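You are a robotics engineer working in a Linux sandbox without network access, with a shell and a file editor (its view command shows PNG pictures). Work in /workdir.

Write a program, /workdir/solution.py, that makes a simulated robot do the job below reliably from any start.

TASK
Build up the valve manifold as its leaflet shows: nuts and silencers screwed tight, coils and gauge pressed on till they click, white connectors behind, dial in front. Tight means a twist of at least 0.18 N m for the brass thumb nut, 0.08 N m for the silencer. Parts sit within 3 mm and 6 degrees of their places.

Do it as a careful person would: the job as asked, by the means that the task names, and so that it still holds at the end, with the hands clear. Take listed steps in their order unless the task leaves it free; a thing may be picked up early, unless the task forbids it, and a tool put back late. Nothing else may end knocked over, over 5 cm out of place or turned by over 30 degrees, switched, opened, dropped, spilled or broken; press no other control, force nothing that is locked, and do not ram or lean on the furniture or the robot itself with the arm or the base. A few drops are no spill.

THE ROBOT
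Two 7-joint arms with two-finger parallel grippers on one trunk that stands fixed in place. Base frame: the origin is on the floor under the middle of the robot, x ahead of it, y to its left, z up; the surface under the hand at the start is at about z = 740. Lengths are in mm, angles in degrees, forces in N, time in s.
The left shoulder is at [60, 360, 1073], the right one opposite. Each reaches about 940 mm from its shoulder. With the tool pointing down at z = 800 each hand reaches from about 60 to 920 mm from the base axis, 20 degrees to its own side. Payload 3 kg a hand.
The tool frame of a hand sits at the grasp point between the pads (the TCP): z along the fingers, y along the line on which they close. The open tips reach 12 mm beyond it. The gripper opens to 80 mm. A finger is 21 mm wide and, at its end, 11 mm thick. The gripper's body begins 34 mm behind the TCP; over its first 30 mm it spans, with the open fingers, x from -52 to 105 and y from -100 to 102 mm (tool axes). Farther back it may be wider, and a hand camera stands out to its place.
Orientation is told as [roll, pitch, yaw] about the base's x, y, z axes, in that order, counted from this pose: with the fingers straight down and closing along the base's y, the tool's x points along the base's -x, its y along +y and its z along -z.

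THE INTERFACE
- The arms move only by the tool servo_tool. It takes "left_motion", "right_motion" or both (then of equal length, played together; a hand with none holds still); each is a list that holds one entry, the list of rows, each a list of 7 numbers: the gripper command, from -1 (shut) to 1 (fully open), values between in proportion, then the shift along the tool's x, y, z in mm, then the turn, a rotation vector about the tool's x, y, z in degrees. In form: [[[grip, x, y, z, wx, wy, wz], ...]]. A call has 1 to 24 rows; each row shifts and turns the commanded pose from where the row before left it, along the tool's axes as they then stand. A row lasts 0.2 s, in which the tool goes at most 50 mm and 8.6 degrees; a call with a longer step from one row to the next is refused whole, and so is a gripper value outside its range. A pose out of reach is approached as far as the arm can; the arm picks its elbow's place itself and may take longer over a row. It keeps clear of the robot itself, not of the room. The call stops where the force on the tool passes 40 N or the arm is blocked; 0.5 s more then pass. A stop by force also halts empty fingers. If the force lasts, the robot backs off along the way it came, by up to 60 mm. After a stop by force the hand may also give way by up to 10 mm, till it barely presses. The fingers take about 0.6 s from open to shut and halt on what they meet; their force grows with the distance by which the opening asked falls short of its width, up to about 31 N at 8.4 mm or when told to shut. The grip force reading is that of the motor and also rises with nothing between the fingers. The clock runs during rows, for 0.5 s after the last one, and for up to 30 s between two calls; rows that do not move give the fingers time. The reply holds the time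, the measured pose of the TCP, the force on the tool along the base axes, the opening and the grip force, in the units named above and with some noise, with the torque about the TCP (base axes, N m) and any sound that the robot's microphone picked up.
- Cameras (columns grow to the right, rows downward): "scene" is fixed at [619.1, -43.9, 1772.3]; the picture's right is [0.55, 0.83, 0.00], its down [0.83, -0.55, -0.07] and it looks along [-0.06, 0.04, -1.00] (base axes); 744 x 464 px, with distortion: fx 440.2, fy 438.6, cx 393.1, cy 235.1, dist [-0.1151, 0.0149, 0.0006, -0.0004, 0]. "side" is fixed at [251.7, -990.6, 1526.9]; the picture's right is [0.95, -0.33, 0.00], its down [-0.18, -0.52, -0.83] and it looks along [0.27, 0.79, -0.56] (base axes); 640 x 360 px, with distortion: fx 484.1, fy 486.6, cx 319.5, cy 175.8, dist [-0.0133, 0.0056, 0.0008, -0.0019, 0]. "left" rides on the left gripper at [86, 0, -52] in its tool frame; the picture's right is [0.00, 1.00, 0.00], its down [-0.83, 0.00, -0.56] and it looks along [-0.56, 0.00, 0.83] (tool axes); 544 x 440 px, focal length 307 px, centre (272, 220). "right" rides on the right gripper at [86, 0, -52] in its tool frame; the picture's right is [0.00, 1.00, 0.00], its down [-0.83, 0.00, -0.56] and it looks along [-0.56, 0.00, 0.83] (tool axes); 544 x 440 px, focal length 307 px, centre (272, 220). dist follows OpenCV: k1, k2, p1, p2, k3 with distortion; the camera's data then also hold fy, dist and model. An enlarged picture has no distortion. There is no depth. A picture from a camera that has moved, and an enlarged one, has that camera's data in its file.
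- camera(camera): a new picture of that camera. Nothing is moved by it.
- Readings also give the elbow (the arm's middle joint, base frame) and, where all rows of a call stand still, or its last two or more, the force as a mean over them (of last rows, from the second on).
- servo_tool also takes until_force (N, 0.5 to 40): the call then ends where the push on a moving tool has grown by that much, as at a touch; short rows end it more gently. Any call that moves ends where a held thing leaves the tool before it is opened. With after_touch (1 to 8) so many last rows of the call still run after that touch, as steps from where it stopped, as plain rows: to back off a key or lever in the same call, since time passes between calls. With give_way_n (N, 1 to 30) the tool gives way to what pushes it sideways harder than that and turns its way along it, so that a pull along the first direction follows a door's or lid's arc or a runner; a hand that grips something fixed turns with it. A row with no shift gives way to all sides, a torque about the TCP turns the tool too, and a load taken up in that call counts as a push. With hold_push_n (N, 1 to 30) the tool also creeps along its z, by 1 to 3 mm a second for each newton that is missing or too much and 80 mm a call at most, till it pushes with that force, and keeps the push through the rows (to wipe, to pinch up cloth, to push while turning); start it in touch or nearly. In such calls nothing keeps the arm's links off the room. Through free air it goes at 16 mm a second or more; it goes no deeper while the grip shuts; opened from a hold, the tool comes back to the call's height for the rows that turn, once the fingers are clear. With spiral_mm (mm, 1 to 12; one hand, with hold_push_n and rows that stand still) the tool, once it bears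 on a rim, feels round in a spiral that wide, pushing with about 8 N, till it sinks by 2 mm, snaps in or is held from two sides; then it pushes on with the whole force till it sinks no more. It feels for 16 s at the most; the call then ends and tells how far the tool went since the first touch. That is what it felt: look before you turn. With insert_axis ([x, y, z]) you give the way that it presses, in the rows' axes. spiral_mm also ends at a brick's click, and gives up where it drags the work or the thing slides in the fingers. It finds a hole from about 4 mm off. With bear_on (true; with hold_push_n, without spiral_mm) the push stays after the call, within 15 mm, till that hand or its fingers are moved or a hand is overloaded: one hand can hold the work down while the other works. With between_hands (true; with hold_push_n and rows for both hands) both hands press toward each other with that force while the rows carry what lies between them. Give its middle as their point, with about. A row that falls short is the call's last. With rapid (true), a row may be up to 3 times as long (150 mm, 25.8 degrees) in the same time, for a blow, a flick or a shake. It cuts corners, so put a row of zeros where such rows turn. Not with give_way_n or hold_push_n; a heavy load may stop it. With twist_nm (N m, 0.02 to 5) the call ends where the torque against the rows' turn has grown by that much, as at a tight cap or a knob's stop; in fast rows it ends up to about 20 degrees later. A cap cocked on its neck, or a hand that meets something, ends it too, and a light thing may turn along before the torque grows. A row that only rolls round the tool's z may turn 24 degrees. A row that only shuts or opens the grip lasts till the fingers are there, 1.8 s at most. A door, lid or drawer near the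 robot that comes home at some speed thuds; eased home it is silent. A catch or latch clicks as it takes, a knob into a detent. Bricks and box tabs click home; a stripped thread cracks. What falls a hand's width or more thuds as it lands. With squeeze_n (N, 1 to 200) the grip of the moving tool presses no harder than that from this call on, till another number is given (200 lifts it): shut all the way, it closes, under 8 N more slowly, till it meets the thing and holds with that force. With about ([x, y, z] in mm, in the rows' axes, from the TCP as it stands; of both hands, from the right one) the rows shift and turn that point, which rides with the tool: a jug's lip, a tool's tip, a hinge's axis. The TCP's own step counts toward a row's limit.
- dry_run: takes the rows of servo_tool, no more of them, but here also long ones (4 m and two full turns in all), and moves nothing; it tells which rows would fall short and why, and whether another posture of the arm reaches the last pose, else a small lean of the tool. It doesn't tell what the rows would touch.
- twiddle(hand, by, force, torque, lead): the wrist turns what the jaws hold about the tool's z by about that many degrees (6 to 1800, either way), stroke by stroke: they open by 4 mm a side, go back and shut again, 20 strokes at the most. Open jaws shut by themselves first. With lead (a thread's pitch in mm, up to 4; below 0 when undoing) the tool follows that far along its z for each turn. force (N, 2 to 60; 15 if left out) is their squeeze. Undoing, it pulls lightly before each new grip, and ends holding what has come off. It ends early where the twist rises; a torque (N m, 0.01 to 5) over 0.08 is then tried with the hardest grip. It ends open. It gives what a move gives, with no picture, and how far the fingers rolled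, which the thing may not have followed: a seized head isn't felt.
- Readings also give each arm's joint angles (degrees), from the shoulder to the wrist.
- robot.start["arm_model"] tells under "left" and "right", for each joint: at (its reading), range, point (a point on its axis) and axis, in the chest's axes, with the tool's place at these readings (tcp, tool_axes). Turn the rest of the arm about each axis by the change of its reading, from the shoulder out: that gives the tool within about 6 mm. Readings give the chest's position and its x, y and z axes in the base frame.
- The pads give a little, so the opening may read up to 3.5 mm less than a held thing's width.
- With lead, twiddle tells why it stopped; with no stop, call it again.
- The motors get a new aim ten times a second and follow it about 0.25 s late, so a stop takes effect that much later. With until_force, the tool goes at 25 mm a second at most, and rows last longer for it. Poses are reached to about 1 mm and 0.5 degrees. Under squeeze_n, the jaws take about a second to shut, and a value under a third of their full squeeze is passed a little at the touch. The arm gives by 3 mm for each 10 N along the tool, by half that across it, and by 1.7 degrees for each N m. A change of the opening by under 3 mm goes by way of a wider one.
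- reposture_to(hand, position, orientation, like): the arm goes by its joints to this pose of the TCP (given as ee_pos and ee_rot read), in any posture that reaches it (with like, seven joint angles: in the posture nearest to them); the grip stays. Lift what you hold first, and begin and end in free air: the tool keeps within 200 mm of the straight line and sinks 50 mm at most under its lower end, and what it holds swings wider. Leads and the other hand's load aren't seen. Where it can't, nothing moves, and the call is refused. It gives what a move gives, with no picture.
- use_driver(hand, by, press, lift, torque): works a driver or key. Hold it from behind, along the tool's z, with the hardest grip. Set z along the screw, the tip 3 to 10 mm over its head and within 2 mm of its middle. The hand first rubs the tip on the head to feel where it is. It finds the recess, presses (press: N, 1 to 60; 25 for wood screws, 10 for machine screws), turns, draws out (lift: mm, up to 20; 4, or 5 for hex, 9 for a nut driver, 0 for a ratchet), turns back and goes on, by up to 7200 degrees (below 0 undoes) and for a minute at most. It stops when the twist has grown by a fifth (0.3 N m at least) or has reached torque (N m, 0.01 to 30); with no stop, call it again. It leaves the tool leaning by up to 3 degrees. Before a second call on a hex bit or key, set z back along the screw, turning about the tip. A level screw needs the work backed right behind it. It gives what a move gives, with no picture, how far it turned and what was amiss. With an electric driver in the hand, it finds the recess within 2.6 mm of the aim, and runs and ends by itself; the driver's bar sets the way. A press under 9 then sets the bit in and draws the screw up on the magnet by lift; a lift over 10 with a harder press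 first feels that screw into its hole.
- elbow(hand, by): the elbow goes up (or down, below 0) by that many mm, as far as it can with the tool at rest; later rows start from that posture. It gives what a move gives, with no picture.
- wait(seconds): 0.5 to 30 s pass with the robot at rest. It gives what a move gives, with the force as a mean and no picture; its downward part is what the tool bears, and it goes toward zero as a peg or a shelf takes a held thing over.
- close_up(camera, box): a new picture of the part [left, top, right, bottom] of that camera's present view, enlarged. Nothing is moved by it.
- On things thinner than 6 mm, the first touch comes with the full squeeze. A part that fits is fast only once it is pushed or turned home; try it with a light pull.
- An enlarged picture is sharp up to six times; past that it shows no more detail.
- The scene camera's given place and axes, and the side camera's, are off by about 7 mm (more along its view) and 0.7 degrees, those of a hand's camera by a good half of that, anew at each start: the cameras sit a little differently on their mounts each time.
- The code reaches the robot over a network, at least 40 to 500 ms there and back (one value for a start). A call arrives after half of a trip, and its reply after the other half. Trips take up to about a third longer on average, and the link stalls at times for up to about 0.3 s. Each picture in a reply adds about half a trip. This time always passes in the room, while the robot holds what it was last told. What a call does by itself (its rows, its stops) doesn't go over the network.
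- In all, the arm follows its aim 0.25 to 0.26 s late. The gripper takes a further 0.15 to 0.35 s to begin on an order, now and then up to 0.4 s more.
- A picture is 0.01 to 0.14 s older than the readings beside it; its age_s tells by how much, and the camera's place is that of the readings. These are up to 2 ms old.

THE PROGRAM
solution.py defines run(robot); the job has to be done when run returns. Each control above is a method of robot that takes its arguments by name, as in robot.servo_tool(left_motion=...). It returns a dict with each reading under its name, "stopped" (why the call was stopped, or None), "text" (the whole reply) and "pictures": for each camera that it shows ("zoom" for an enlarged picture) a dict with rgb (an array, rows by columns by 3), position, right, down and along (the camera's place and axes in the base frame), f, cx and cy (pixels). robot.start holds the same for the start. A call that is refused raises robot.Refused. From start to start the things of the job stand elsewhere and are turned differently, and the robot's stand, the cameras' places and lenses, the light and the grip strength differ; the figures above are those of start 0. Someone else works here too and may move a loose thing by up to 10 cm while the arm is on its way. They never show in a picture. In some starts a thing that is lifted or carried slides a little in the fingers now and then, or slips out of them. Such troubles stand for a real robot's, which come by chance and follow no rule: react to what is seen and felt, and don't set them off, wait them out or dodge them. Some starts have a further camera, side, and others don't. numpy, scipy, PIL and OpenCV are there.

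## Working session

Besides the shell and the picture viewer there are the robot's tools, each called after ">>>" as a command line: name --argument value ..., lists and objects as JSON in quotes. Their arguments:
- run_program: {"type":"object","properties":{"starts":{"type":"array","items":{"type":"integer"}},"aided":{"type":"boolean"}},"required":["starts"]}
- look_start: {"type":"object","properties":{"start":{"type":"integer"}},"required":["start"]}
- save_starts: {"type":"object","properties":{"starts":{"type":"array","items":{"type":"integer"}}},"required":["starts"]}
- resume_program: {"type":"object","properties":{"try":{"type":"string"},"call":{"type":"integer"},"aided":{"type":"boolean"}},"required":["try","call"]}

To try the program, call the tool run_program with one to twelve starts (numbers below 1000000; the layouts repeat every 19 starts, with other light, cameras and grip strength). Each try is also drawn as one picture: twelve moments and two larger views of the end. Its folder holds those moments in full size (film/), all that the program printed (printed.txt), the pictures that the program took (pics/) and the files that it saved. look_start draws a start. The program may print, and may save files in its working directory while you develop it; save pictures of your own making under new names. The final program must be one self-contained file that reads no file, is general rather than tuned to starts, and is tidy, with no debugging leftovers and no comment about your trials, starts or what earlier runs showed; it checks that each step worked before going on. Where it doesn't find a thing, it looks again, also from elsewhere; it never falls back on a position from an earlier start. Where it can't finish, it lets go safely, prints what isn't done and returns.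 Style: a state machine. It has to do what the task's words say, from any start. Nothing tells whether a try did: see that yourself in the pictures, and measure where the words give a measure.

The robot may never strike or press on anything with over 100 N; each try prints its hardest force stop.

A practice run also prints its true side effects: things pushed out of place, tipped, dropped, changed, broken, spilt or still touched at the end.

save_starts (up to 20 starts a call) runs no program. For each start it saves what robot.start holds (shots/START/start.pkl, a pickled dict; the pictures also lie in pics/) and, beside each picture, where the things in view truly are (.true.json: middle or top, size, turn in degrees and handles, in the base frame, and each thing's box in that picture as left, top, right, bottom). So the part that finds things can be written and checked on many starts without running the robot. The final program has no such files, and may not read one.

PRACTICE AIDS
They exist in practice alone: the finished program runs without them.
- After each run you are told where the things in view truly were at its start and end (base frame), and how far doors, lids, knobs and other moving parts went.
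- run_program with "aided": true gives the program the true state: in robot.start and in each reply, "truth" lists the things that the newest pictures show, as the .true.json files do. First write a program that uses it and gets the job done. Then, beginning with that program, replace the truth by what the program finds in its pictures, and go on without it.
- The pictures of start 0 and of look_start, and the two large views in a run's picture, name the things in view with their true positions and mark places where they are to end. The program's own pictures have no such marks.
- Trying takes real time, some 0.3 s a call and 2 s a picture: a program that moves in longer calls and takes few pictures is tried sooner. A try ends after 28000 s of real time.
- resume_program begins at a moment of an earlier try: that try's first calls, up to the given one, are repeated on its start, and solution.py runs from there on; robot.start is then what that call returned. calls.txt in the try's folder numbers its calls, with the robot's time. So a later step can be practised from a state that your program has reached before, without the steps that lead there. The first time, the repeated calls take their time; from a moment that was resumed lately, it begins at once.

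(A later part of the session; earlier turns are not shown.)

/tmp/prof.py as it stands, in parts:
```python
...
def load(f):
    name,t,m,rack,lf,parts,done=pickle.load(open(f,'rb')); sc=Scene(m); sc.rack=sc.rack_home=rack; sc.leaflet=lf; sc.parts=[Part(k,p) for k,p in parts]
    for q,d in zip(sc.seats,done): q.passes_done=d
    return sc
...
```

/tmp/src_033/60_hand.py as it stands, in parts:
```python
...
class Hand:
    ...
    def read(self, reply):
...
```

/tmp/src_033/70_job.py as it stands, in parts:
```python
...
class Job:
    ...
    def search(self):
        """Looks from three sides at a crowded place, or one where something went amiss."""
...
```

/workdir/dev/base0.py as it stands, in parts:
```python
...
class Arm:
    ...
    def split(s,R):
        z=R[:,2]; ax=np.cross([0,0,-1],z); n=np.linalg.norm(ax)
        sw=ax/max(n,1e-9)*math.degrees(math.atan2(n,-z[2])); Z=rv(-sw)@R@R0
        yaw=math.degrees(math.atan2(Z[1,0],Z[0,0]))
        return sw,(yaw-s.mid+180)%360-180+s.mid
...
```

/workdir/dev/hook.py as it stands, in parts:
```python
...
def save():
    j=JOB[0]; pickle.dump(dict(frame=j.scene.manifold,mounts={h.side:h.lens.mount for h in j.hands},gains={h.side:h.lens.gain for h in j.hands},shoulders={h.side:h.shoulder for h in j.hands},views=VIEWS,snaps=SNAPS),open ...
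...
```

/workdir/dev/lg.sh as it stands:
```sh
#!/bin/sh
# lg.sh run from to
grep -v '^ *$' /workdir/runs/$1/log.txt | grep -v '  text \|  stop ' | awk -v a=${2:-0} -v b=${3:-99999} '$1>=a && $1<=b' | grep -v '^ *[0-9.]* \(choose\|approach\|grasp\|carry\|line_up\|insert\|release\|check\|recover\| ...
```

View /tmp/a.png

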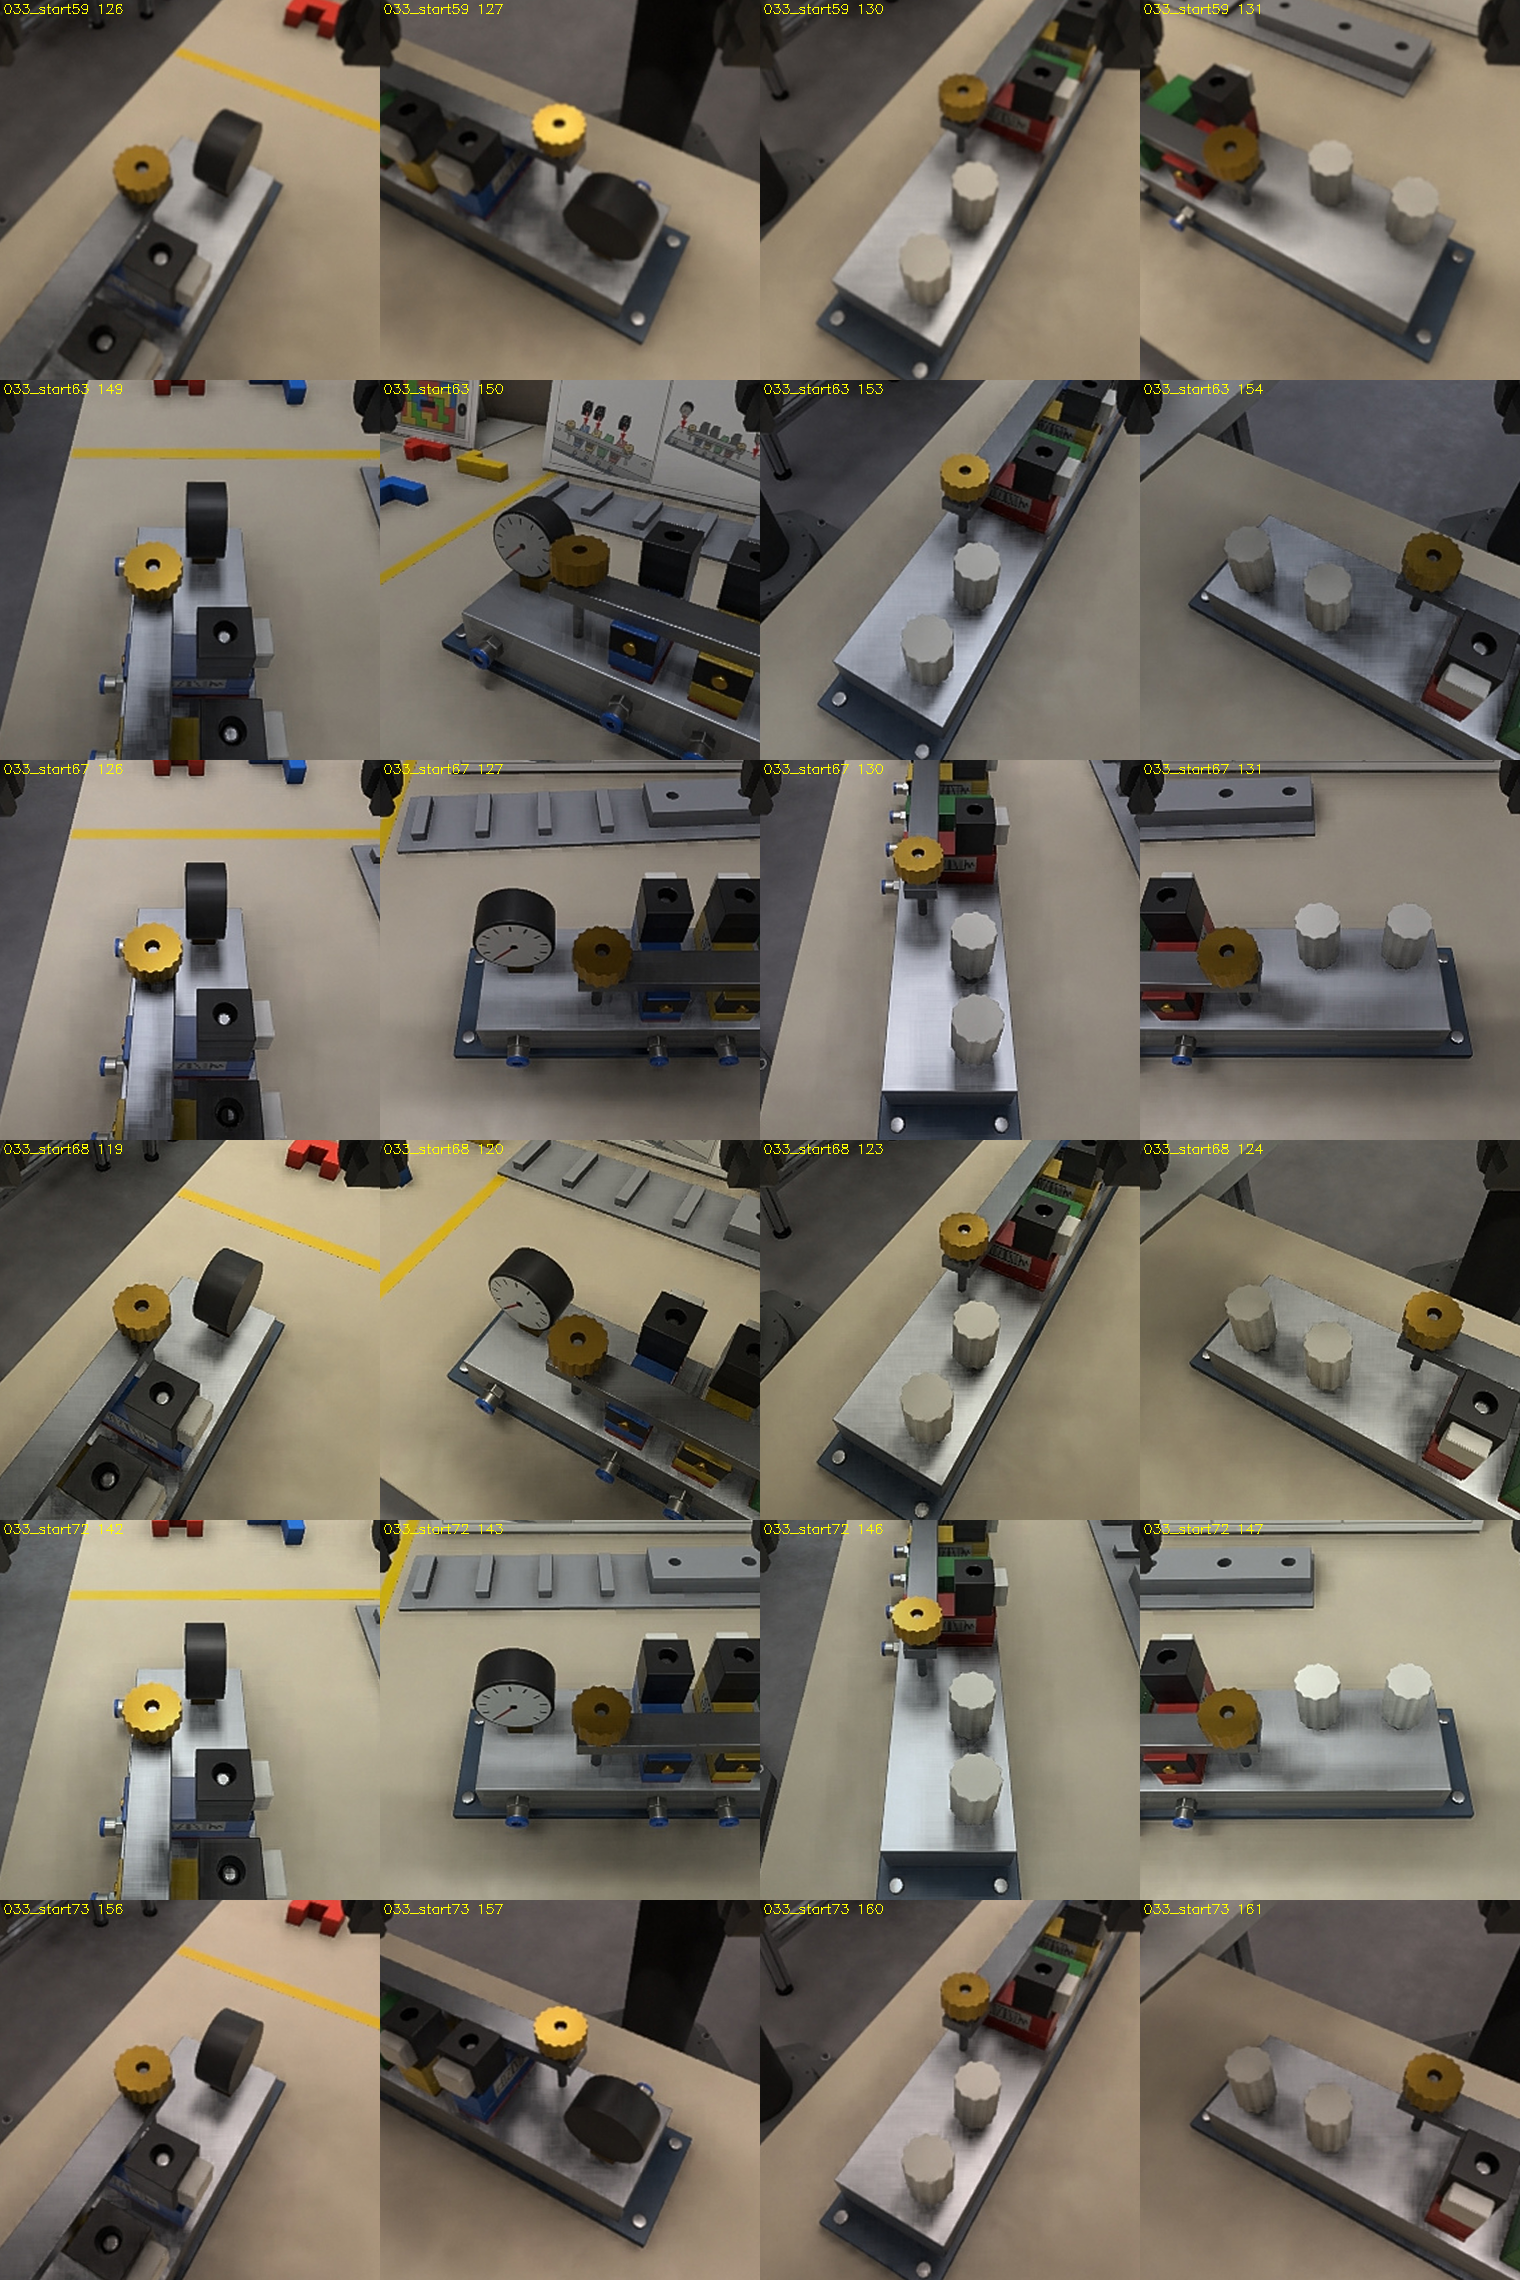

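```bash
cd /workdir; export OMP_NUM_THREADS=1; cat > dev/tq.py <<'E'
import sys,re,numpy as np
from PIL import Image,ImageDraw
rows=[]
for run in sys.argv[1:]:
    cur=None; sq=None
    for l in open(f'/workdir/runs/{run}/log.txt'):
        if 'start_screwing' in l: cur=None
        m=re.search(r'torque ([-\d.]+)',l)
        if m:
            if cur is None: cur=dict(name=f'{run} {l.split()[0]}',pts=[],a=0,marks=[],sq=[]); rows.append(cur)
            cur['idle']=float(m[1]); cur['marks'].append(cur['a']); cur['on']=True; continue
        m=re.search(r"grip 0 .*-> ([\d.]+) ([\d.]+)",l)
        if m and cur and cur.get('on'): cur['sq'].append((m[1],m[2]))
        m=re.search(r'roll ([\d.]+) (\w+) yaw ([-\d.]+) T ([-\d.]+)',l)
        if m and cur and float(m[1])<10 and cur['on']: cur['a']+=float(m[1]); cur['pts'].append((cur['a'],float(m[4])-cur['idle']))
        elif m and cur: cur['on']=False
        if 'end_pass' in l: cur=None
W,H=520,150; im=Image.new('RGB',(W*4,H*((len(rows)+3)//4)),'white'); d=ImageDraw.Draw(im)
for k,r in enumerate(rows):
    x0,y0=k%4*W,k//4*H; sx=(W-10)/max(r['a'],60); Y=lambda t:y0+H-12-t*300
    d.line([x0,Y(0),x0+W-8,Y(0)],'gray'); lim=.18 if k%4<2 else .08; d.line([x0,Y(lim),x0+W-8,Y(lim)],'red')
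    d.line([(x0+a*sx,Y(t)) for a,t in r['pts']],'blue')
    for a,t in r['pts']: d.ellipse([x0+a*sx-1.5,Y(t)-1.5,x0+a*sx+1.5,Y(t)+1.5],'blue')
    for a in r['marks']: d.line([x0+a*sx,Y(0),x0+a*sx,Y(.3)],'green')
    d.text((x0+4,y0+2),f"{r['name']} turn {r['a']:.0f} max {max(t for _,t in r['pts']):.2f} {r['sq'][:2]}",'black')
im.save('/tmp/a.png')
E
python dev/tq.py $(ls runs | grep ^033_)
```

```text
(no output)
```

View /tmp/a.png

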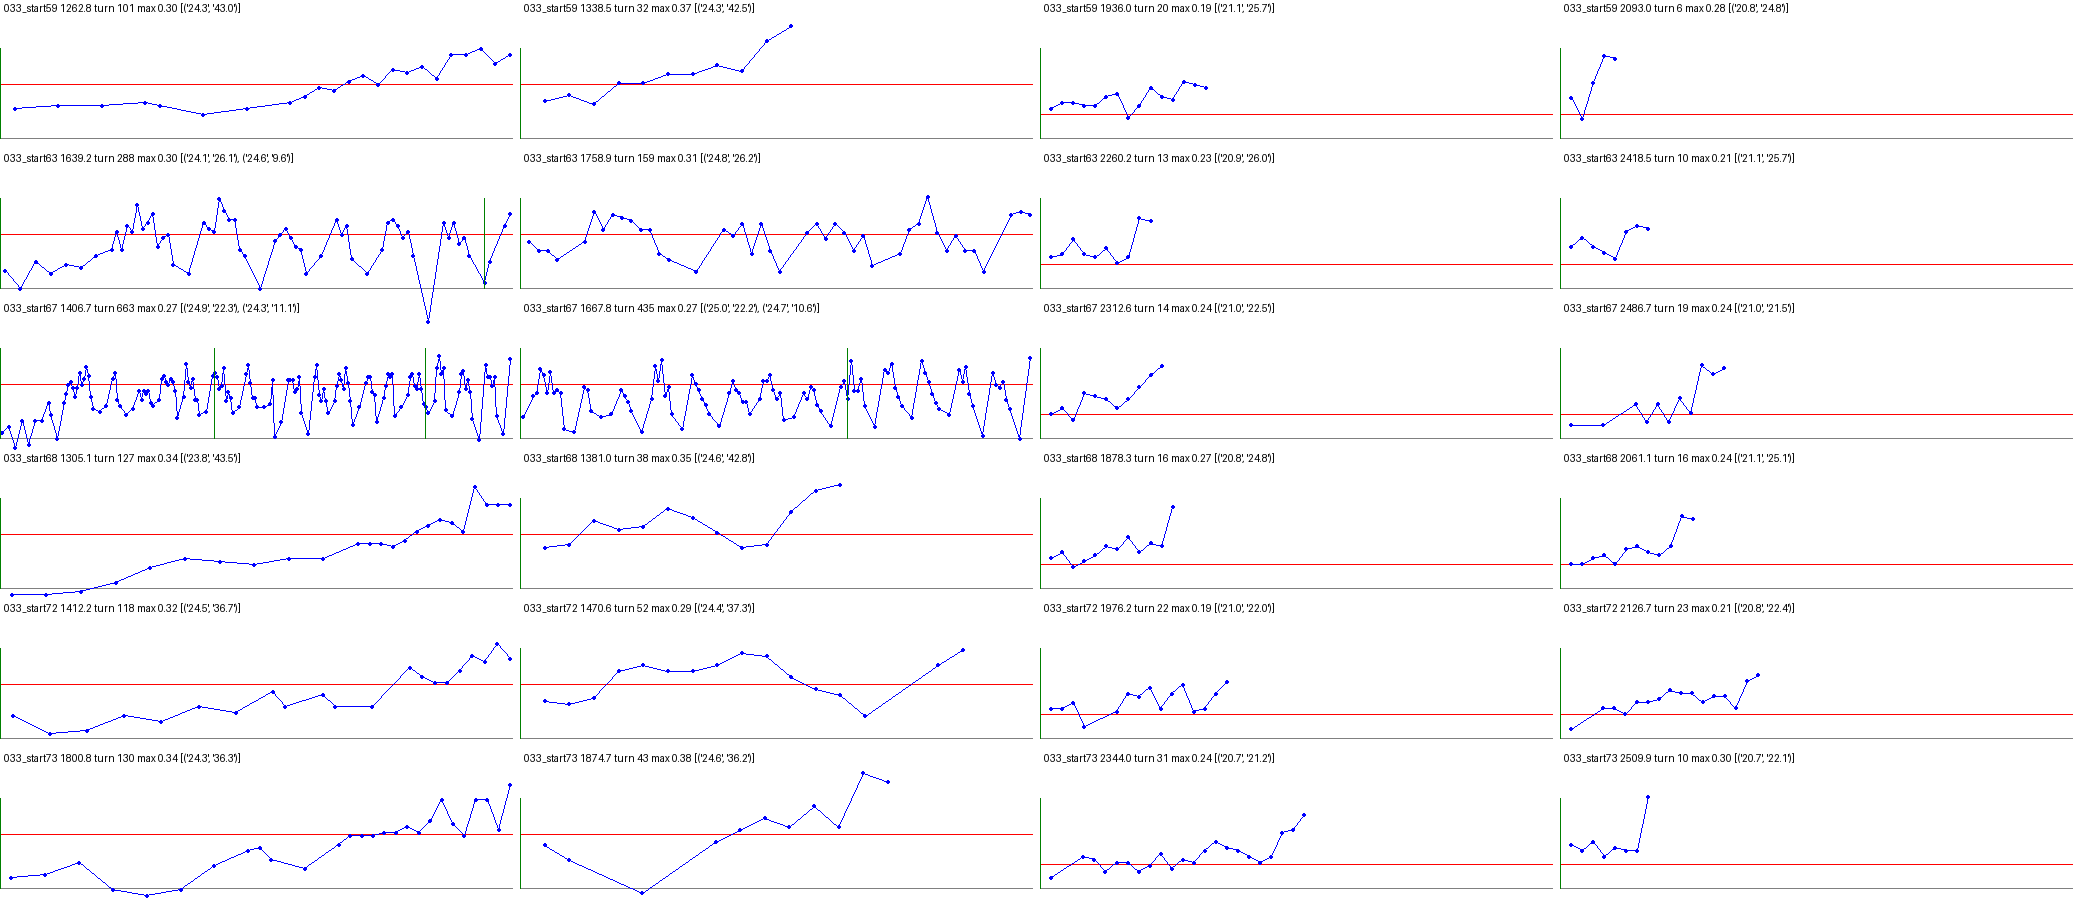

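```bash
cd /workdir; export OMP_NUM_THREADS=1; cat > /tmp/fold.py <<'E'
import sys; sys.argv=['x','033_start63','033_start67']
exec(open('/workdir/dev/tq.py').read())
for r in rows:
    P=np.array(r['pts'])
    if len(P)<40: continue
    P=P[P[:,0]>90] if r['pts'][0][1]<0.07 else P
    for a,b in zip([0]+r['marks'][1:],r['marks'][1:]+[1e9]):
        Q=P[(P[:,0]>a+3)&(P[:,0]<=b)]
        if len(Q)<25: continue
        best=None
        for T in np.arange(18,45,.1):
            w=2*np.pi/T*Q[:,0]; A=np.c_[np.ones(len(w)),np.cos(w),np.sin(w),np.cos(2*w),np.sin(2*w)]
            c=np.linalg.lstsq(A,Q[:,1],rcond=None)[0]; e=np.std(A@c-Q[:,1])
            if best is None or e<best[0]:
                w=np.linspace(0,6.3,60); best=e,T,(np.c_[np.ones(60),np.cos(w),np.sin(w),np.cos(2*w),np.sin(2*w)]@c).max()
        print(r['name'],len(Q),'noise %.3f period %.1f peak %.3f'%best,'idle',r['idle'])
E
python /tmp/fold.py; grep -h "grip 0 {'squeeze_n': 200}" runs/0[23]*/log.txt | wc -l; for r in runs/02[3-9]* runs/03*; do [ -f $r/log.txt ] && grep -h "grip 0 {'squeeze_n': 200}" $r/log.txt | awk -v r=$r '{s+=$8;n++} END{if(n) printf "%s %.0f; ", substr(r,6), s/n}'; done
```

```text
033_start63 1639.2 42 noise 0.045 period 33.1 peak 0.224 idle 0.012
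033_start63 1758.9 42 noise 0.039 period 32.3 peak 0.238 idle -0.025
033_start67 1406.7 46 noise 0.035 period 33.6 peak 0.208 idle -0.012
033_start67 1406.7 66 noise 0.037 period 31.2 peak 0.202 idle -0.012
033_start67 1667.8 62 noise 0.033 period 31.7 peak 0.190 idle 0.002
033_start67 1667.8 33 noise 0.025 period 30.9 peak 0.234 idle 0.002
722
025_start0 31; 025_start10 21; 025_start12 41; 025_start13 21; 025_start15 33; 025_start17 25; 025_start18 30; 025_start3 38; 025_start4 29; 025_start8 22; 025_start9 40; 026_start0 30; 026_start3 36; 026_start4 28; 027_start1 26; 027_start12 29; 027_start14 36; 027_start18 29; 027_start5 25; 027_start7 21; 029_start24 20; 029_start31 38; 029_start33 21; 030_start21 33; 030_start25 37; 030_start29 29; 030_start30 31; 030_start43 35; 030_start52 31; 031_start34 41; 031_start35 37; 031_start40 32; 032_start23 25; 032_start27 34; 032_start28 29; 033_start59 40; 033_start63 25; 033_start67 21; 033_start68 41; 033_start72 34; 033_start73 34; 
```

```bash
cd /workdir; export OMP_NUM_THREADS=1; W=170 dev/lg.sh 033_start63 290 800 | grep -v "joints\|stock\|also [a-fh-z]\|also gau"; cat dev/tops.py
```

```text
 295.9 SUBJ gasket [ 0.65 18.55 0.1 ] r[ 0. -0. -179.7] d [0.65 0.55 0.1 ] 179.7 a 0.78 v [30, 31]
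 295.9 SLIDE gasket right [-71.19 -13.88 -17.79] r[ 0. 180. -0.] way [ 0. 35. 0.] cpu 14.6
 321.0 SUBJ gasket [-71.05 -13.52 -31.77] r[-0. -0. 42.4] d [0.13 0.36 0.02] 0.1 a 0.75 v [32, 33]
 321.0 SLIDE gasket right [-71.05 -13.52 -17.77] r[ 0. 180. -0.] way [ 0. 35. 0.] cpu 4.1
 321.0 slide
 336.6 feel 4 True miss [-0.05 0.13 6.39] F [ 0.8 0.1 -0.2] w 0.1
 339.3 feel 10 True miss [ -0.12 -37.79 1.7 ] F [-1.6 0. 3.2] w 0.1
 339.3 search
 358.9 also gasket [-71.32 -9.36 -31.84] r[-0. -0. 42.7] d [-0.17 -3.86 -0.07] 0.4 a 0.72 v [34, 35, 36]
 358.9 SLIDE gasket right [-71.32 -9.36 -17.84] r[ 0. 180. -0.] way [-7.76 28.98 0. ] cpu 14.6
 389.2 SUBJ gasket [-71.3 -9.4 -31.8] r[-0. -0. 42.7] d [ 0.03 -0.04 0.04] 0.1 a 0.76 v [37, 38]
 389.2 SLIDE gasket right [-71.3 -9.4 -17.8] r[ 0. 180. -0.] way [-7.76 28.98 0. ] cpu 4.1
 389.2 slide
 402.6 feel 4 True miss [-0.2 0.02 6.72] F [ 0.1 0. -0.6] w 0.1
 404.7 feel 10 True miss [ 10.38 -38.66 1.4 ] F [0.9 0. 2.8] w 0.1
 404.7 search
 424.3 SLIDE gasket right [-72.01 -7.66 -17.85] r[ 0. 180. -0.] way [-7.76 28.98 0. ] cpu 14.4
 454.5 SUBJ gasket [-71.73 -7.61 -31.89] r[-0. -0. 42.9] d [ 0.27 0.04 -0.04] 0.0 a 0.73 v [42, 43]
 454.5 SLIDE gasket right [-71.73 -7.61 -17.89] r[ 0. 180. -0.] way [-7.76 28.98 0. ] cpu 4.7
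 454.5 slide
 469.5 feel 4 True miss [0.24 0.13 6.62] F [ 0.6 -0.4 0.1] w 0.2
 472.5 feel 10 True miss [ 6.69 -25.13 1.5 ] F [-3.4 -0.9 4.9] w 0.2
 472.5 search
 492.1 also gasket [-73.3 -0.92 -31.84] r[-0. -0. 42.7] d [ 1.4 -4.32 0.05] 0.2 a 0.73 v [44, 45, 46]
 492.1 SLIDE gasket right [-73.3 -0.92 -17.84] r[ 0. 180. -0.] way [-6.47 24.15 0. ] cpu 14.8
 517.3 SUBJ gasket [-73.25 -0.81 -31.71] r[ 0. -0. 42.6] d [0.05 0.11 0.14] 0.1 a 0.74 v [47, 48]
 517.3 SLIDE gasket right [-73.25 -0.81 -17.71] r[ 0. 180. -0.] way [-6.47 24.15 0. ] cpu 4.2
 517.3 slide
 531.4 feel 4 True miss [-0.15 0.32 6.43] F [-0.2 0.1 -0.3] w 0.3
 535.0 feel 10 True miss [ 1.8 -9.16 1.6 ] F [-0.1 0.7 1.6] w 14.0
 535.0 search
 554.4 also gasket [-76.08 11.23 -31.84] r[ 0. -0. 42.2] d [ 2.34 -5.55 -0.13] 0.4 a 0.72 v [49, 50, 51]
 554.4 2 gasket right cost 2.7 w 20 30 G [12. 0. 12.] r[180. 0. 0.] lean 0 0 out cpu 2.0
 571.5 SUBJ gasket [-75.99 11.01 -31.79] r[ 0. 0. -137.8] d [ 0.08 -0.22 0.05] 180.0 a 0.76 v [52, 53]
 571.5 2 gasket right cost 2.7 w 20 30 G [12. 0. 12.] r[180. 0. 0.] lean 0 0 out cpu 2.2
 584.1 feel 3 True miss [0.29 0.16 0.82] F [-0.3 0.3 1.2] w 29.5
 586.6 grip 0 {'squeeze_n': 5} -> 19.6 5.8 [0. 0.5 0.3]
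 587.9 grip 0 {'squeeze_n': 200} -> 18.8 25.4 [-0.2 0.5 0.3]
 601.2 held d [0.01 0.18 0.63] r [0. 0.2 0.1] a 0.71 v 54
 607.5 feel 4 True miss [-0.17 0.24 4.06] F [0.4 0.5 0.3] w 18.8
 607.5 at [ 0.18 -0.13 2.55] r[ 0.3 -0.1 -0.3] 
 623.5 SUBJ gasket [ 0.59 -18.24 -0.04] r[ -0. -0. 179.5] d [ 0.59 -0.24 -0.04] 0.5 a 0.78 v [55, 56]
 623.5 3 gasket left cost 7.9 w 56 66 G [ 0. 12.63 10.81] r[119.3 119.3 -15.7] lean 10 15 out cpu 2.9
 646.3 SUBJ gasket [ 68.95 109.77 -24.87] r[ 8.3 -13.2 -44.7] d [-0.45 0.25 0.14] 179.8 a 0.73 v [57, 58]
 646.3 3 gasket left cost 9.2 w 56 66 G [ 0. 12.63 10.81] r[119.3 119.3 -15.7] lean 9 15 out cpu 4.8
 658.5 feel 4 True miss [-1.04 0.98 8.45] F [ 0. -1.4 0.2] w 66.1
 658.5 TROUBLE grasp the fingers met something on their way down
 663.5 search
 675.5 SLIDE gasket left [ 68.65 109.82 -10.73] r[173.9 46.5 -0. ] way [ -0. -45. 0.] cpu 7.3
 700.3 SUBJ gasket [ 69.14 109.91 -24.97] r[ 7.9 -13.2 -44.6] d [-0.03 0.01 -0.31] 0.3 a 0.71 v [62, 63]
 700.3 SLIDE gasket left [ 60.13 100.04 -8.02] r[ -0. -171. 12.7] way [ -0. -45. 0.] cpu 5.1
 700.3 slide
 721.2 feel 4 True miss [ 0.03 -0.2 5.25] F [ 0.7 -0.4 1.5] w 0.0
 727.3 search
 746.8 also gasket GONE [ 68.78 65.05 -24.97] r[ 7.9 -13.2 -44.6] d [0. 0. 0.] 0.0 a 0.11 v [64, 65, 66]
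 746.8 found gasket [725.8 30.9 745.8] tilt 23 yaw 99
 746.8 3 gasket left cost 3.5 w 56 66 G [-0. 3.11 11.6 ] r[-114.9 114.9 22.9] lean 1 23 out cpu 1.6
 770.4 SUBJ gasket [ 65.85 78.99 -26.88] r[ 19. -16.8 -79.2] d [0.05 0.02 0. ] 180.0 a 0.72 v [67, 68]
 770.4 3 gasket left cost 3.5 w 56 66 G [-0. 3.11 11.6 ] r[-114.9 114.9 22.9] lean 1 23 out cpu 2.7
 782.6 feel 3 False miss [0.05 0.11 0.69] F [-0.2 0.1 0.4] w 65.9
 785.6 grip 0 {'squeeze_n': 5} -> 55.7 5.9 [-0.8 -0.1 0.5]
 787.1 grip 0 {'squeeze_n': 200} -> 55.3 24.9 [ 0.3 -0.4 0.7]
exec(open('/workdir/dev/env.py').read()); exec(open('/workdir/dev/top.py').read())
ims=[]
for a in sys.argv[1:]:
    n,_,t=a.partition('@'); R=Run(n); s=[s for s in R.snaps if not t or s['t']<=float(t)][-1]; ims.append(topview(R.scene(s),float(os.environ.get('S',1)),a))
sheet(ims,min(2,len(ims)))
```

```bash
cd /workdir; export OMP_NUM_THREADS=1; W=170 dev/lg.sh 033_start73 860 1400 | grep -v "joints\|stock\|also [c-z]"; echo; dev/lg.sh 033_start59 1380 1470 | grep -v "stock\|also"; grep -A6 "^1400\|^141[0-5]" runs/033_start59/log.txt | grep text | cut -c1-400
```

```text
 866.1 SUBJ block [ 59.69 -9.89 -32.27] r[ -0. 0. 122.1] d [-0.1 -0.75 0. ] 0.0 a 0.56 v [69, 70]
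 866.1 6 block left cost 9.8 w 56 66 G [ 0. 11.05 31.14] r[ 110.4 -110.4 29.6] lean 30 30 out cpu 4.2
 882.5 feel 3 True miss [4.33 0.49 7.19] F [-0.2 0.8 0.5] w 66.0
 882.5 TROUBLE grasp the fingers did not get round the block
 887.5 search
 899.6 also block [ 59.79 -9.79 -32.26] r[ -0. -0. -58.1] d [0.1 0.1 0.01] 179.9 a 0.56 v [71, 72, 73]
 899.6 also bar [-67.63 -2.46 -32.29] r[-0. 0. 7.6] d [ 0.26 1.07 -0.21] 179.9 a 0.51 v [71, 72, 73]
 899.6 6 block left cost 12.2 w 56 66 G [ 0. 11.05 31.14] r[110.4 110.4 -29.6] lean 30 22 ASIDE [ 82. 218. -32.24] r[ 0. 0. 90.] out cpu 37.4
 937.8 SUBJ block [ 59.37 -10.17 -32.23] r[ -0. -0. -57.9] d [-0.42 -0.38 0.03] 0.2 a 0.46 v [74, 75]
 937.8 6 block left cost 12.2 w 56 66 G [ 0. 11.05 31.14] r[110.4 110.4 -29.6] lean 30 22 ASIDE [ 82. 218. -32.24] r[ 0. 0. 90.] out cpu 4.3
 951.3 feel 3 False miss [ 0.26 -0.74 -0.06] F [-0.8 -0.5 0.4] w 66.1
 954.9 grip 0 {'squeeze_n': 5} -> 55.6 4.6 [0. 0.3 0.2]
 956.1 grip 0 {'squeeze_n': 200} -> 54.7 32.7 [0.3 0. 0.4]
 979.6 feel 3 True miss [ 1.56 -0.16 3.03] F [0.2 0. 0.3] w 54.7
 986.7 search
1001.5 found block [694.5 220.4 752. ] tilt 0 yaw -90
1001.5 6 block left cost 0.7 w 20 30 G [-4. 0. 24.] r[ 0. 180. 0.] lean 0 0 out cpu 1.0
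1015.7 SUBJ block [ 84.47 217.88 -32.22] r[-0. -0. 90.3] d [ 0.35 -0.15 0.04] 179.6 a 0.63 v [79, 80]
1015.7 6 block left cost 0.7 w 20 30 G [-4. 0. 24.] r[ 0. 180. 0.] lean 0 0 out cpu 1.9
1026.8 feel 3 False miss [-0.09 -0.21 -0.02] F [ 0.5 -1. 0.8] w 29.4
1030.2 grip 0 {'squeeze_n': 5} -> 20.0 4.2 [-0.2 0. 0.3]
1031.4 grip 0 {'squeeze_n': 200} -> 19.4 34.2 [-0.4 0.4 -0.4]
1045.9 held d [ 0.01 -0.16 0.2 ] r [ 0. 0.3 -0. ] a 0.7 v 81
1051.4 feel 4 True miss [ 0.02 -0.12 2. ] F [-0.3 -0.1 -1.1] w 19.4
1051.4 at [ 0.08 -0.08 0.51] r[ 0. -0.2 0.6] 
1065.7 SUBJ block [ 1.12 -17.79 2.08] r[-0. -0. 0.6] d [1.12 0.21 0.08] 0.6 a 0.69 v [82, 83]
1065.7 7 red valve right cost 10.6 w 20 30 G [-28.05 0. 31.14] r[173.9 0. 46.6] lean 30 30 out cpu 6.2
1089.5 SUBJ red valve [ 179.33 -162.82 -33.01] r[-0.2 -0.3 4.3] d [ 0.59 0.24 -0.76] 0.3 a 0.46 v [84, 85]
1089.5 7 red valve right cost 10.6 w 20 30 G [-28.05 0. 31.14] r[173.9 0. 46.6] lean 30 30 out cpu 4.8
1103.6 feel 3 False miss [ 0.4 -1.11 -0.15] F [-0.1 0.9 -1. ] w 30.3
1107.0 grip 0 {'squeeze_n': 5} -> 19.7 3.9 [ 0.4 -0.5 1. ]
1108.3 grip 0 {'squeeze_n': 200} -> 19.0 34.3 [0.1 0.1 0.5]
1122.0 held d [-0.08 0.25 2.3 ] r [0. 0.1 0.1] a 0.41 v 86
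1127.9 feel 4 True miss [-0.55 0.35 3.13] F [-0.2 -1.1 -0.3] w 19.0
1127.9 at [-0.44 0.3 1.74] r[ 0. -0.2 -0.1] 
1141.9 SUBJ red valve [ -0.13 -53.31 2.49] r[-0.3 -0.4 0.1] d [-0.26 0.8 0.48] 0.5 a 0.43 v [87, 88]
1141.9 SLIDE bar left [-60.77 4.41 -10.37] r[ -0. 168. 0.] way [-7.76 28.98 0. ] cpu 41.6
1189.2 SUBJ bar [-67.98 -2.02 -32.25] r[ 0. 0. -172.5] d [-0.36 0.44 0.04] 179.8 a 0.49 v [89, 90]
1189.2 SLIDE bar left [-62.91 18.59 -10.33] r[ -0. 168. 0.] way [-7.76 28.98 0. ] cpu 5.4
1189.2 slide
1203.8 feel 4 True miss [ 0.44 -0.28 6.09] F [-0.1 -0.1 0.6] w 0.0
1206.1 feel 10 True miss [ 7.17 -25.42 1.72] F [ 0.3 -0.2 3.5] w 0.0
1206.1 search
1225.2 also bar [-68.22 -0.33 -32.28] r[ -0. 0. -172.6] d [ 1.02 -1.82 -0.03] 0.0 a 0.49 v [91, 92, 93]
1225.2 SLIDE bar left [-63.13 20.29 -10.36] r[ -0. 168. 0.] way [-11.65 43.47 0. ] cpu 40.1
1261.7 SUBJ bar [-68.42 -0.33 -32.22] r[ 0. 0. -172.5] d [-0.21 -0. 0.06] 0.1 a 0.48 v [94, 95]
1261.7 SLIDE bar left [-63.36 20.28 -10.3 ] r[ -0. 168. 0.] way [-11.65 43.47 0. ] cpu 5.9
1261.7 slide
1277.6 feel 4 True miss [-0. -0.07 5.76] F [ 0. -0.5 0.5] w 0.0
1282.5 search
1302.0 also bar [-71.81 24.19 -32.3 ] r[0. 0. 7.4] d [ 9.03 -18.71 -0.08] 179.9 a 0.4 v [96, 97, 98]
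1302.0 8 bar left cost 9.1 w 18 22 G [ 0. 91.03 15.31] r[119.3 119.3 -15.7] lean 15 15 out cpu 2.4
1317.9 SUBJ bar [-70.44 17.09 -32.27] r[ -0. 0.1 -172.4] d [ 1.36 -7.1 0.03] 179.8 a 0.51 v [99, 100]
1317.9 8 bar left cost 11.2 w 18 22 G [ 0. 93.01 16.1 ] r[114.9 114.9 -22.9] lean 22 22 out cpu 4.4
1332.0 feel 3 False miss [ 0.26 0.72 -0.09] F [-0.6 -0.3 -0.2] w 22.2
1334.5 grip 0 {'squeeze_n': 5} -> 17.9 4.2 [ 1. -0.1 0. ]
1335.7 grip 0 {'squeeze_n': 200} -> 17.5 35.4 [ 0.2 -0.1 0.3]
1346.9 held d [ 0.13 1.94 -18.51] r [11.1 -0.1 0.1] a 0.49 v 101
1354.3 feel 4 False miss [0.62 0.05 0.08] F [-0.6 -0.2 -0.7] w 17.5
1354.3 at [ 0.63 0.05 -1.42] r[ 0. -0.2 -0. ] 
1367.4 SUBJ bar [-14.23 -0.41 26.23] r[ 0.1 -3.2 0.1] d [ 1.55 -0.42 0.23] 3.2 a 0.45 v [102, 103]
1367.4 10 nut right cost 0.2 w 25.4 35.4 G [-0. 0. 14.5] r[180. 0. 0.] lean 0 0 out cpu 1.4
1385.8 SUBJ nut [ 13.68 -256.86 -32.25] r[ 0. 0. 18.6] d [-0.07 0.15 -0.01] 3.0 a 0.58 v [104, 105]
1385.8 10 nut right cost 0.2 w 25.4 35.4 G [-0. 0. 18.] r[180. 0. 0.] lean 0 0 out cpu 1.5
1397.5 feel 3 False miss [0.18 0.5 0.01] F [-0.2 0.4 -0.1] w 35.7

1381.1 SUBJ coil [ 74.04 -184.64 -31.67] r[0.5 0.4 6.8] d [-0.52 -0.26 0.86] 0.7 a 0.56 v [87, 88]
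1381.1 11 coil right cost 0.2 w 22 32 G [-0. 0. 19.] r[ 0. 180. 0.] lean 1 0 out cpu 2.3
1399.2 feel 3 False miss [ 0.97 0.41 -0.49] F [ 0.4 0.5 -0.8] w 31.6
1401.5 grip 0 {'squeeze_n': 5} -> 21.8 4.5 [0.4 0.6 0.9]
1402.7 grip 0 {'squeeze_n': 200} -> 21.1 39.4 [-1. -0.1 0.6]
1415.1 TROUBLE carry the right hand did not get to [624. 55. 863.]
1415.1 put_back
1428.7 feel 3 True miss [0.05 1.58 3.73] F [ 0.4 0.4 -0.3] w 20.9
1435.4 search
1463.1 found coil [ 686.9 -182.3 753.1] tilt 3 yaw 6
1463.1 11 coil right cost 1.4 w 22 32 G [ 2.49 0. 21.31] r[ -0. -165. -0.] lean 14 15 out cpu 2.9
1463.1 joints [[74, 44, -49, 108, 14, 42, 83], [-6, -22, 0, 152, 0, 49, -6]]
1412.4       text ['right hand out of reach, approached as far as the arm can: row 11 (row 11: joint 1 at its end (1 is at the shoulder); short by 6.0 mm and 0.0 degrees)']
1413.5       text ['right hand out of reach, approached as far as the arm can: row 2 (row 2: joint 1 at its end (1 is at the shoulder); short by 3.0 mm and 0.0 degrees)']
1414.3       text ['right hand out of reach, approached as far as the arm can: row 1 (row 1: joint 1 at its end (1 is at the shoulder); short by 4.0 mm and 0.0 degrees)']
1415.1       text ['right hand out of reach, approached as far as the arm can: row 1 (row 1: joint 1 at its end (1 is at the shoulder); short by 4.0 mm and 0.0 degrees)']
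```

```bash
cd /workdir; export OMP_NUM_THREADS=1; python - <<'E'
import pickle,glob
f=sorted(glob.glob('shots/*/start.pkl'))[0]; d=pickle.load(open(f,'rb'))
for s in('left','right'): print(d['arm_model'][s]['range'])
E
grep "joints" runs/033_start59/log.txt | cut -c1-90 | awk '$1>900 && $1<1700'; grep -h "out of reach" runs/033_*/log.txt | sed 's/.*text//; s/row [0-9]*//g' | cut -c1-130 | sort | uniq -c | sort -rn | head; echo; grep -h -A8 " slide$" runs/0[23]*/log.txt | grep "feel 10\|search\|survey\|limit" | cut -c1-130 | tail -60
```

```text
[[-164.0, 164.0], [-99.0, 99.0], [-164.0, 164.0], [6.0, 174.0], [-164.0, 164.0], [-33.0, 179.0], [-209.0, 119.0]]
[[-164.0, 164.0], [-99.0, 99.0], [-164.0, 164.0], [6.0, 174.0], [-164.0, 164.0], [-33.0, 179.0], [-209.0, 119.0]]
 957.3     joints [[3, -22, -9, 153, -4, 49, -2], [41, 18, -18, 115, 8, 48, -101]]
1069.5     joints [[64, 19, -36, 121, 16, 44, 18], [21, -24, -27, 152, -14, 50, 5]]
1213.3     joints [[42, -31, -48, 151, -28, 55, 16], [29, 14, 0, 121, 0, 45, 29]]
1309.2     joints [[143, -38, -111, 119, -44, 55, 27], [10, -22, -16, 152, -8, 49, 0]]
1362.3     joints [[58, -46, -62, 150, -45, 64, 28], [11, 14, 16, 122, -6, 45, 1]]
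1463.1     joints [[74, 44, -49, 108, 14, 42, 83], [-6, -22, 0, 152, 0, 49, -6]]
1543.5     joints [[39, 33, -5, 94, 4, 53, -58], [-6, -22, 0, 152, 0, 49, -6]]
1616.7     joints [[55, 30, -22, 101, 14, 51, 27], [-6, -22, 0, 152, 0, 49, -6]]
1679.1     joints [[26, 26, 0, 105, 0, 48, -94], [-6, -22, 0, 152, 0, 49, -6]]
      2  ['right hand out of reach, approached as far as the arm can:  (: joint 1 at its end (1 is at the shoulder); short by 4.0 mm and 0
      1  ['right hand out of reach, approached as far as the arm can:  (: joint 1, 7 at its end (1 is at the shoulder); short by 1.0 mm an
      1  ['right hand out of reach, approached as far as the arm can:  (: joint 1 at its end (1 is at the shoulder); short by 6.0 mm and 0
      1  ['right hand out of reach, approached as far as the arm can:  (: joint 1 at its end (1 is at the shoulder); short by 3.0 mm and 0

 439.4 search
 513.4     feel 10 True miss [ 12.15 -49.05   1.61] F [ 0.6 -0.1  0.3] w 0.0
 513.4 search
 732.0 search
 807.0 search
 878.9 search
 949.4 search
 965.6 search
1067.7 search
1192.8 search
 549.7 search
 464.9 search
 525.4 search
1229.3     feel 10 True miss [-12.55 -12.68   1.55] F [0.  0.2 4.1] w 0.0
1229.3 search
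1316.5 search
 362.4     feel 10 True miss [ 15.37 -54.2    1.24] F [-0.6 -1.   3. ] w 0.0
 362.4 search
 435.4 search
1847.9 search
 511.1     feel 10 True miss [ 0.67 58.26  1.4 ] F [0.2 1.4 2.3] w 0.1
 511.1 search
 590.4     feel 10 True miss [-0.53 31.6   1.4 ] F [-2.2 -0.7  4.5] w 0.0
 590.4 search
 680.4 search
 764.1 search
1702.8 search
1785.6 search
1865.9 search
1943.1 search
2019.9 search
2095.3 search
2172.2 search
 678.1 search
 749.0 search
 920.6 search
 991.8 search
1069.9 search
1244.2 search
1399.3 search
1476.2 search
1668.0 search
1745.7 search
 838.2 search
 339.3     feel 10 True miss [ -0.12 -37.79   1.7 ] F [-1.6  0.   3.2] w 0.1
 339.3 search
 404.7     feel 10 True miss [ 10.38 -38.66   1.4 ] F [0.9 0.  2.8] w 0.1
 404.7 search
 472.5       stop right stopped in row 8 (right hand): the force on the tool passed its limit  [-3.4 -0.9  4.9]
 472.5     feel 10 True miss [  6.69 -25.13   1.5 ] F [-3.4 -0.9  4.9] w 0.2
 472.5 search
 535.0       stop right stopped in row 10 (right hand): the force on the tool passed its limit [-0.1  0.7  1.6]
 535.0     feel 10 True miss [ 1.8  -9.16  1.6 ] F [-0.1  0.7  1.6] w 14.0
 535.0 search
 727.3 search
 419.3 search
 498.4 search
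1206.1     feel 10 True miss [  7.17 -25.42   1.72] F [ 0.3 -0.2  3.5] w 0.0
1206.1 search
1282.5 search
```

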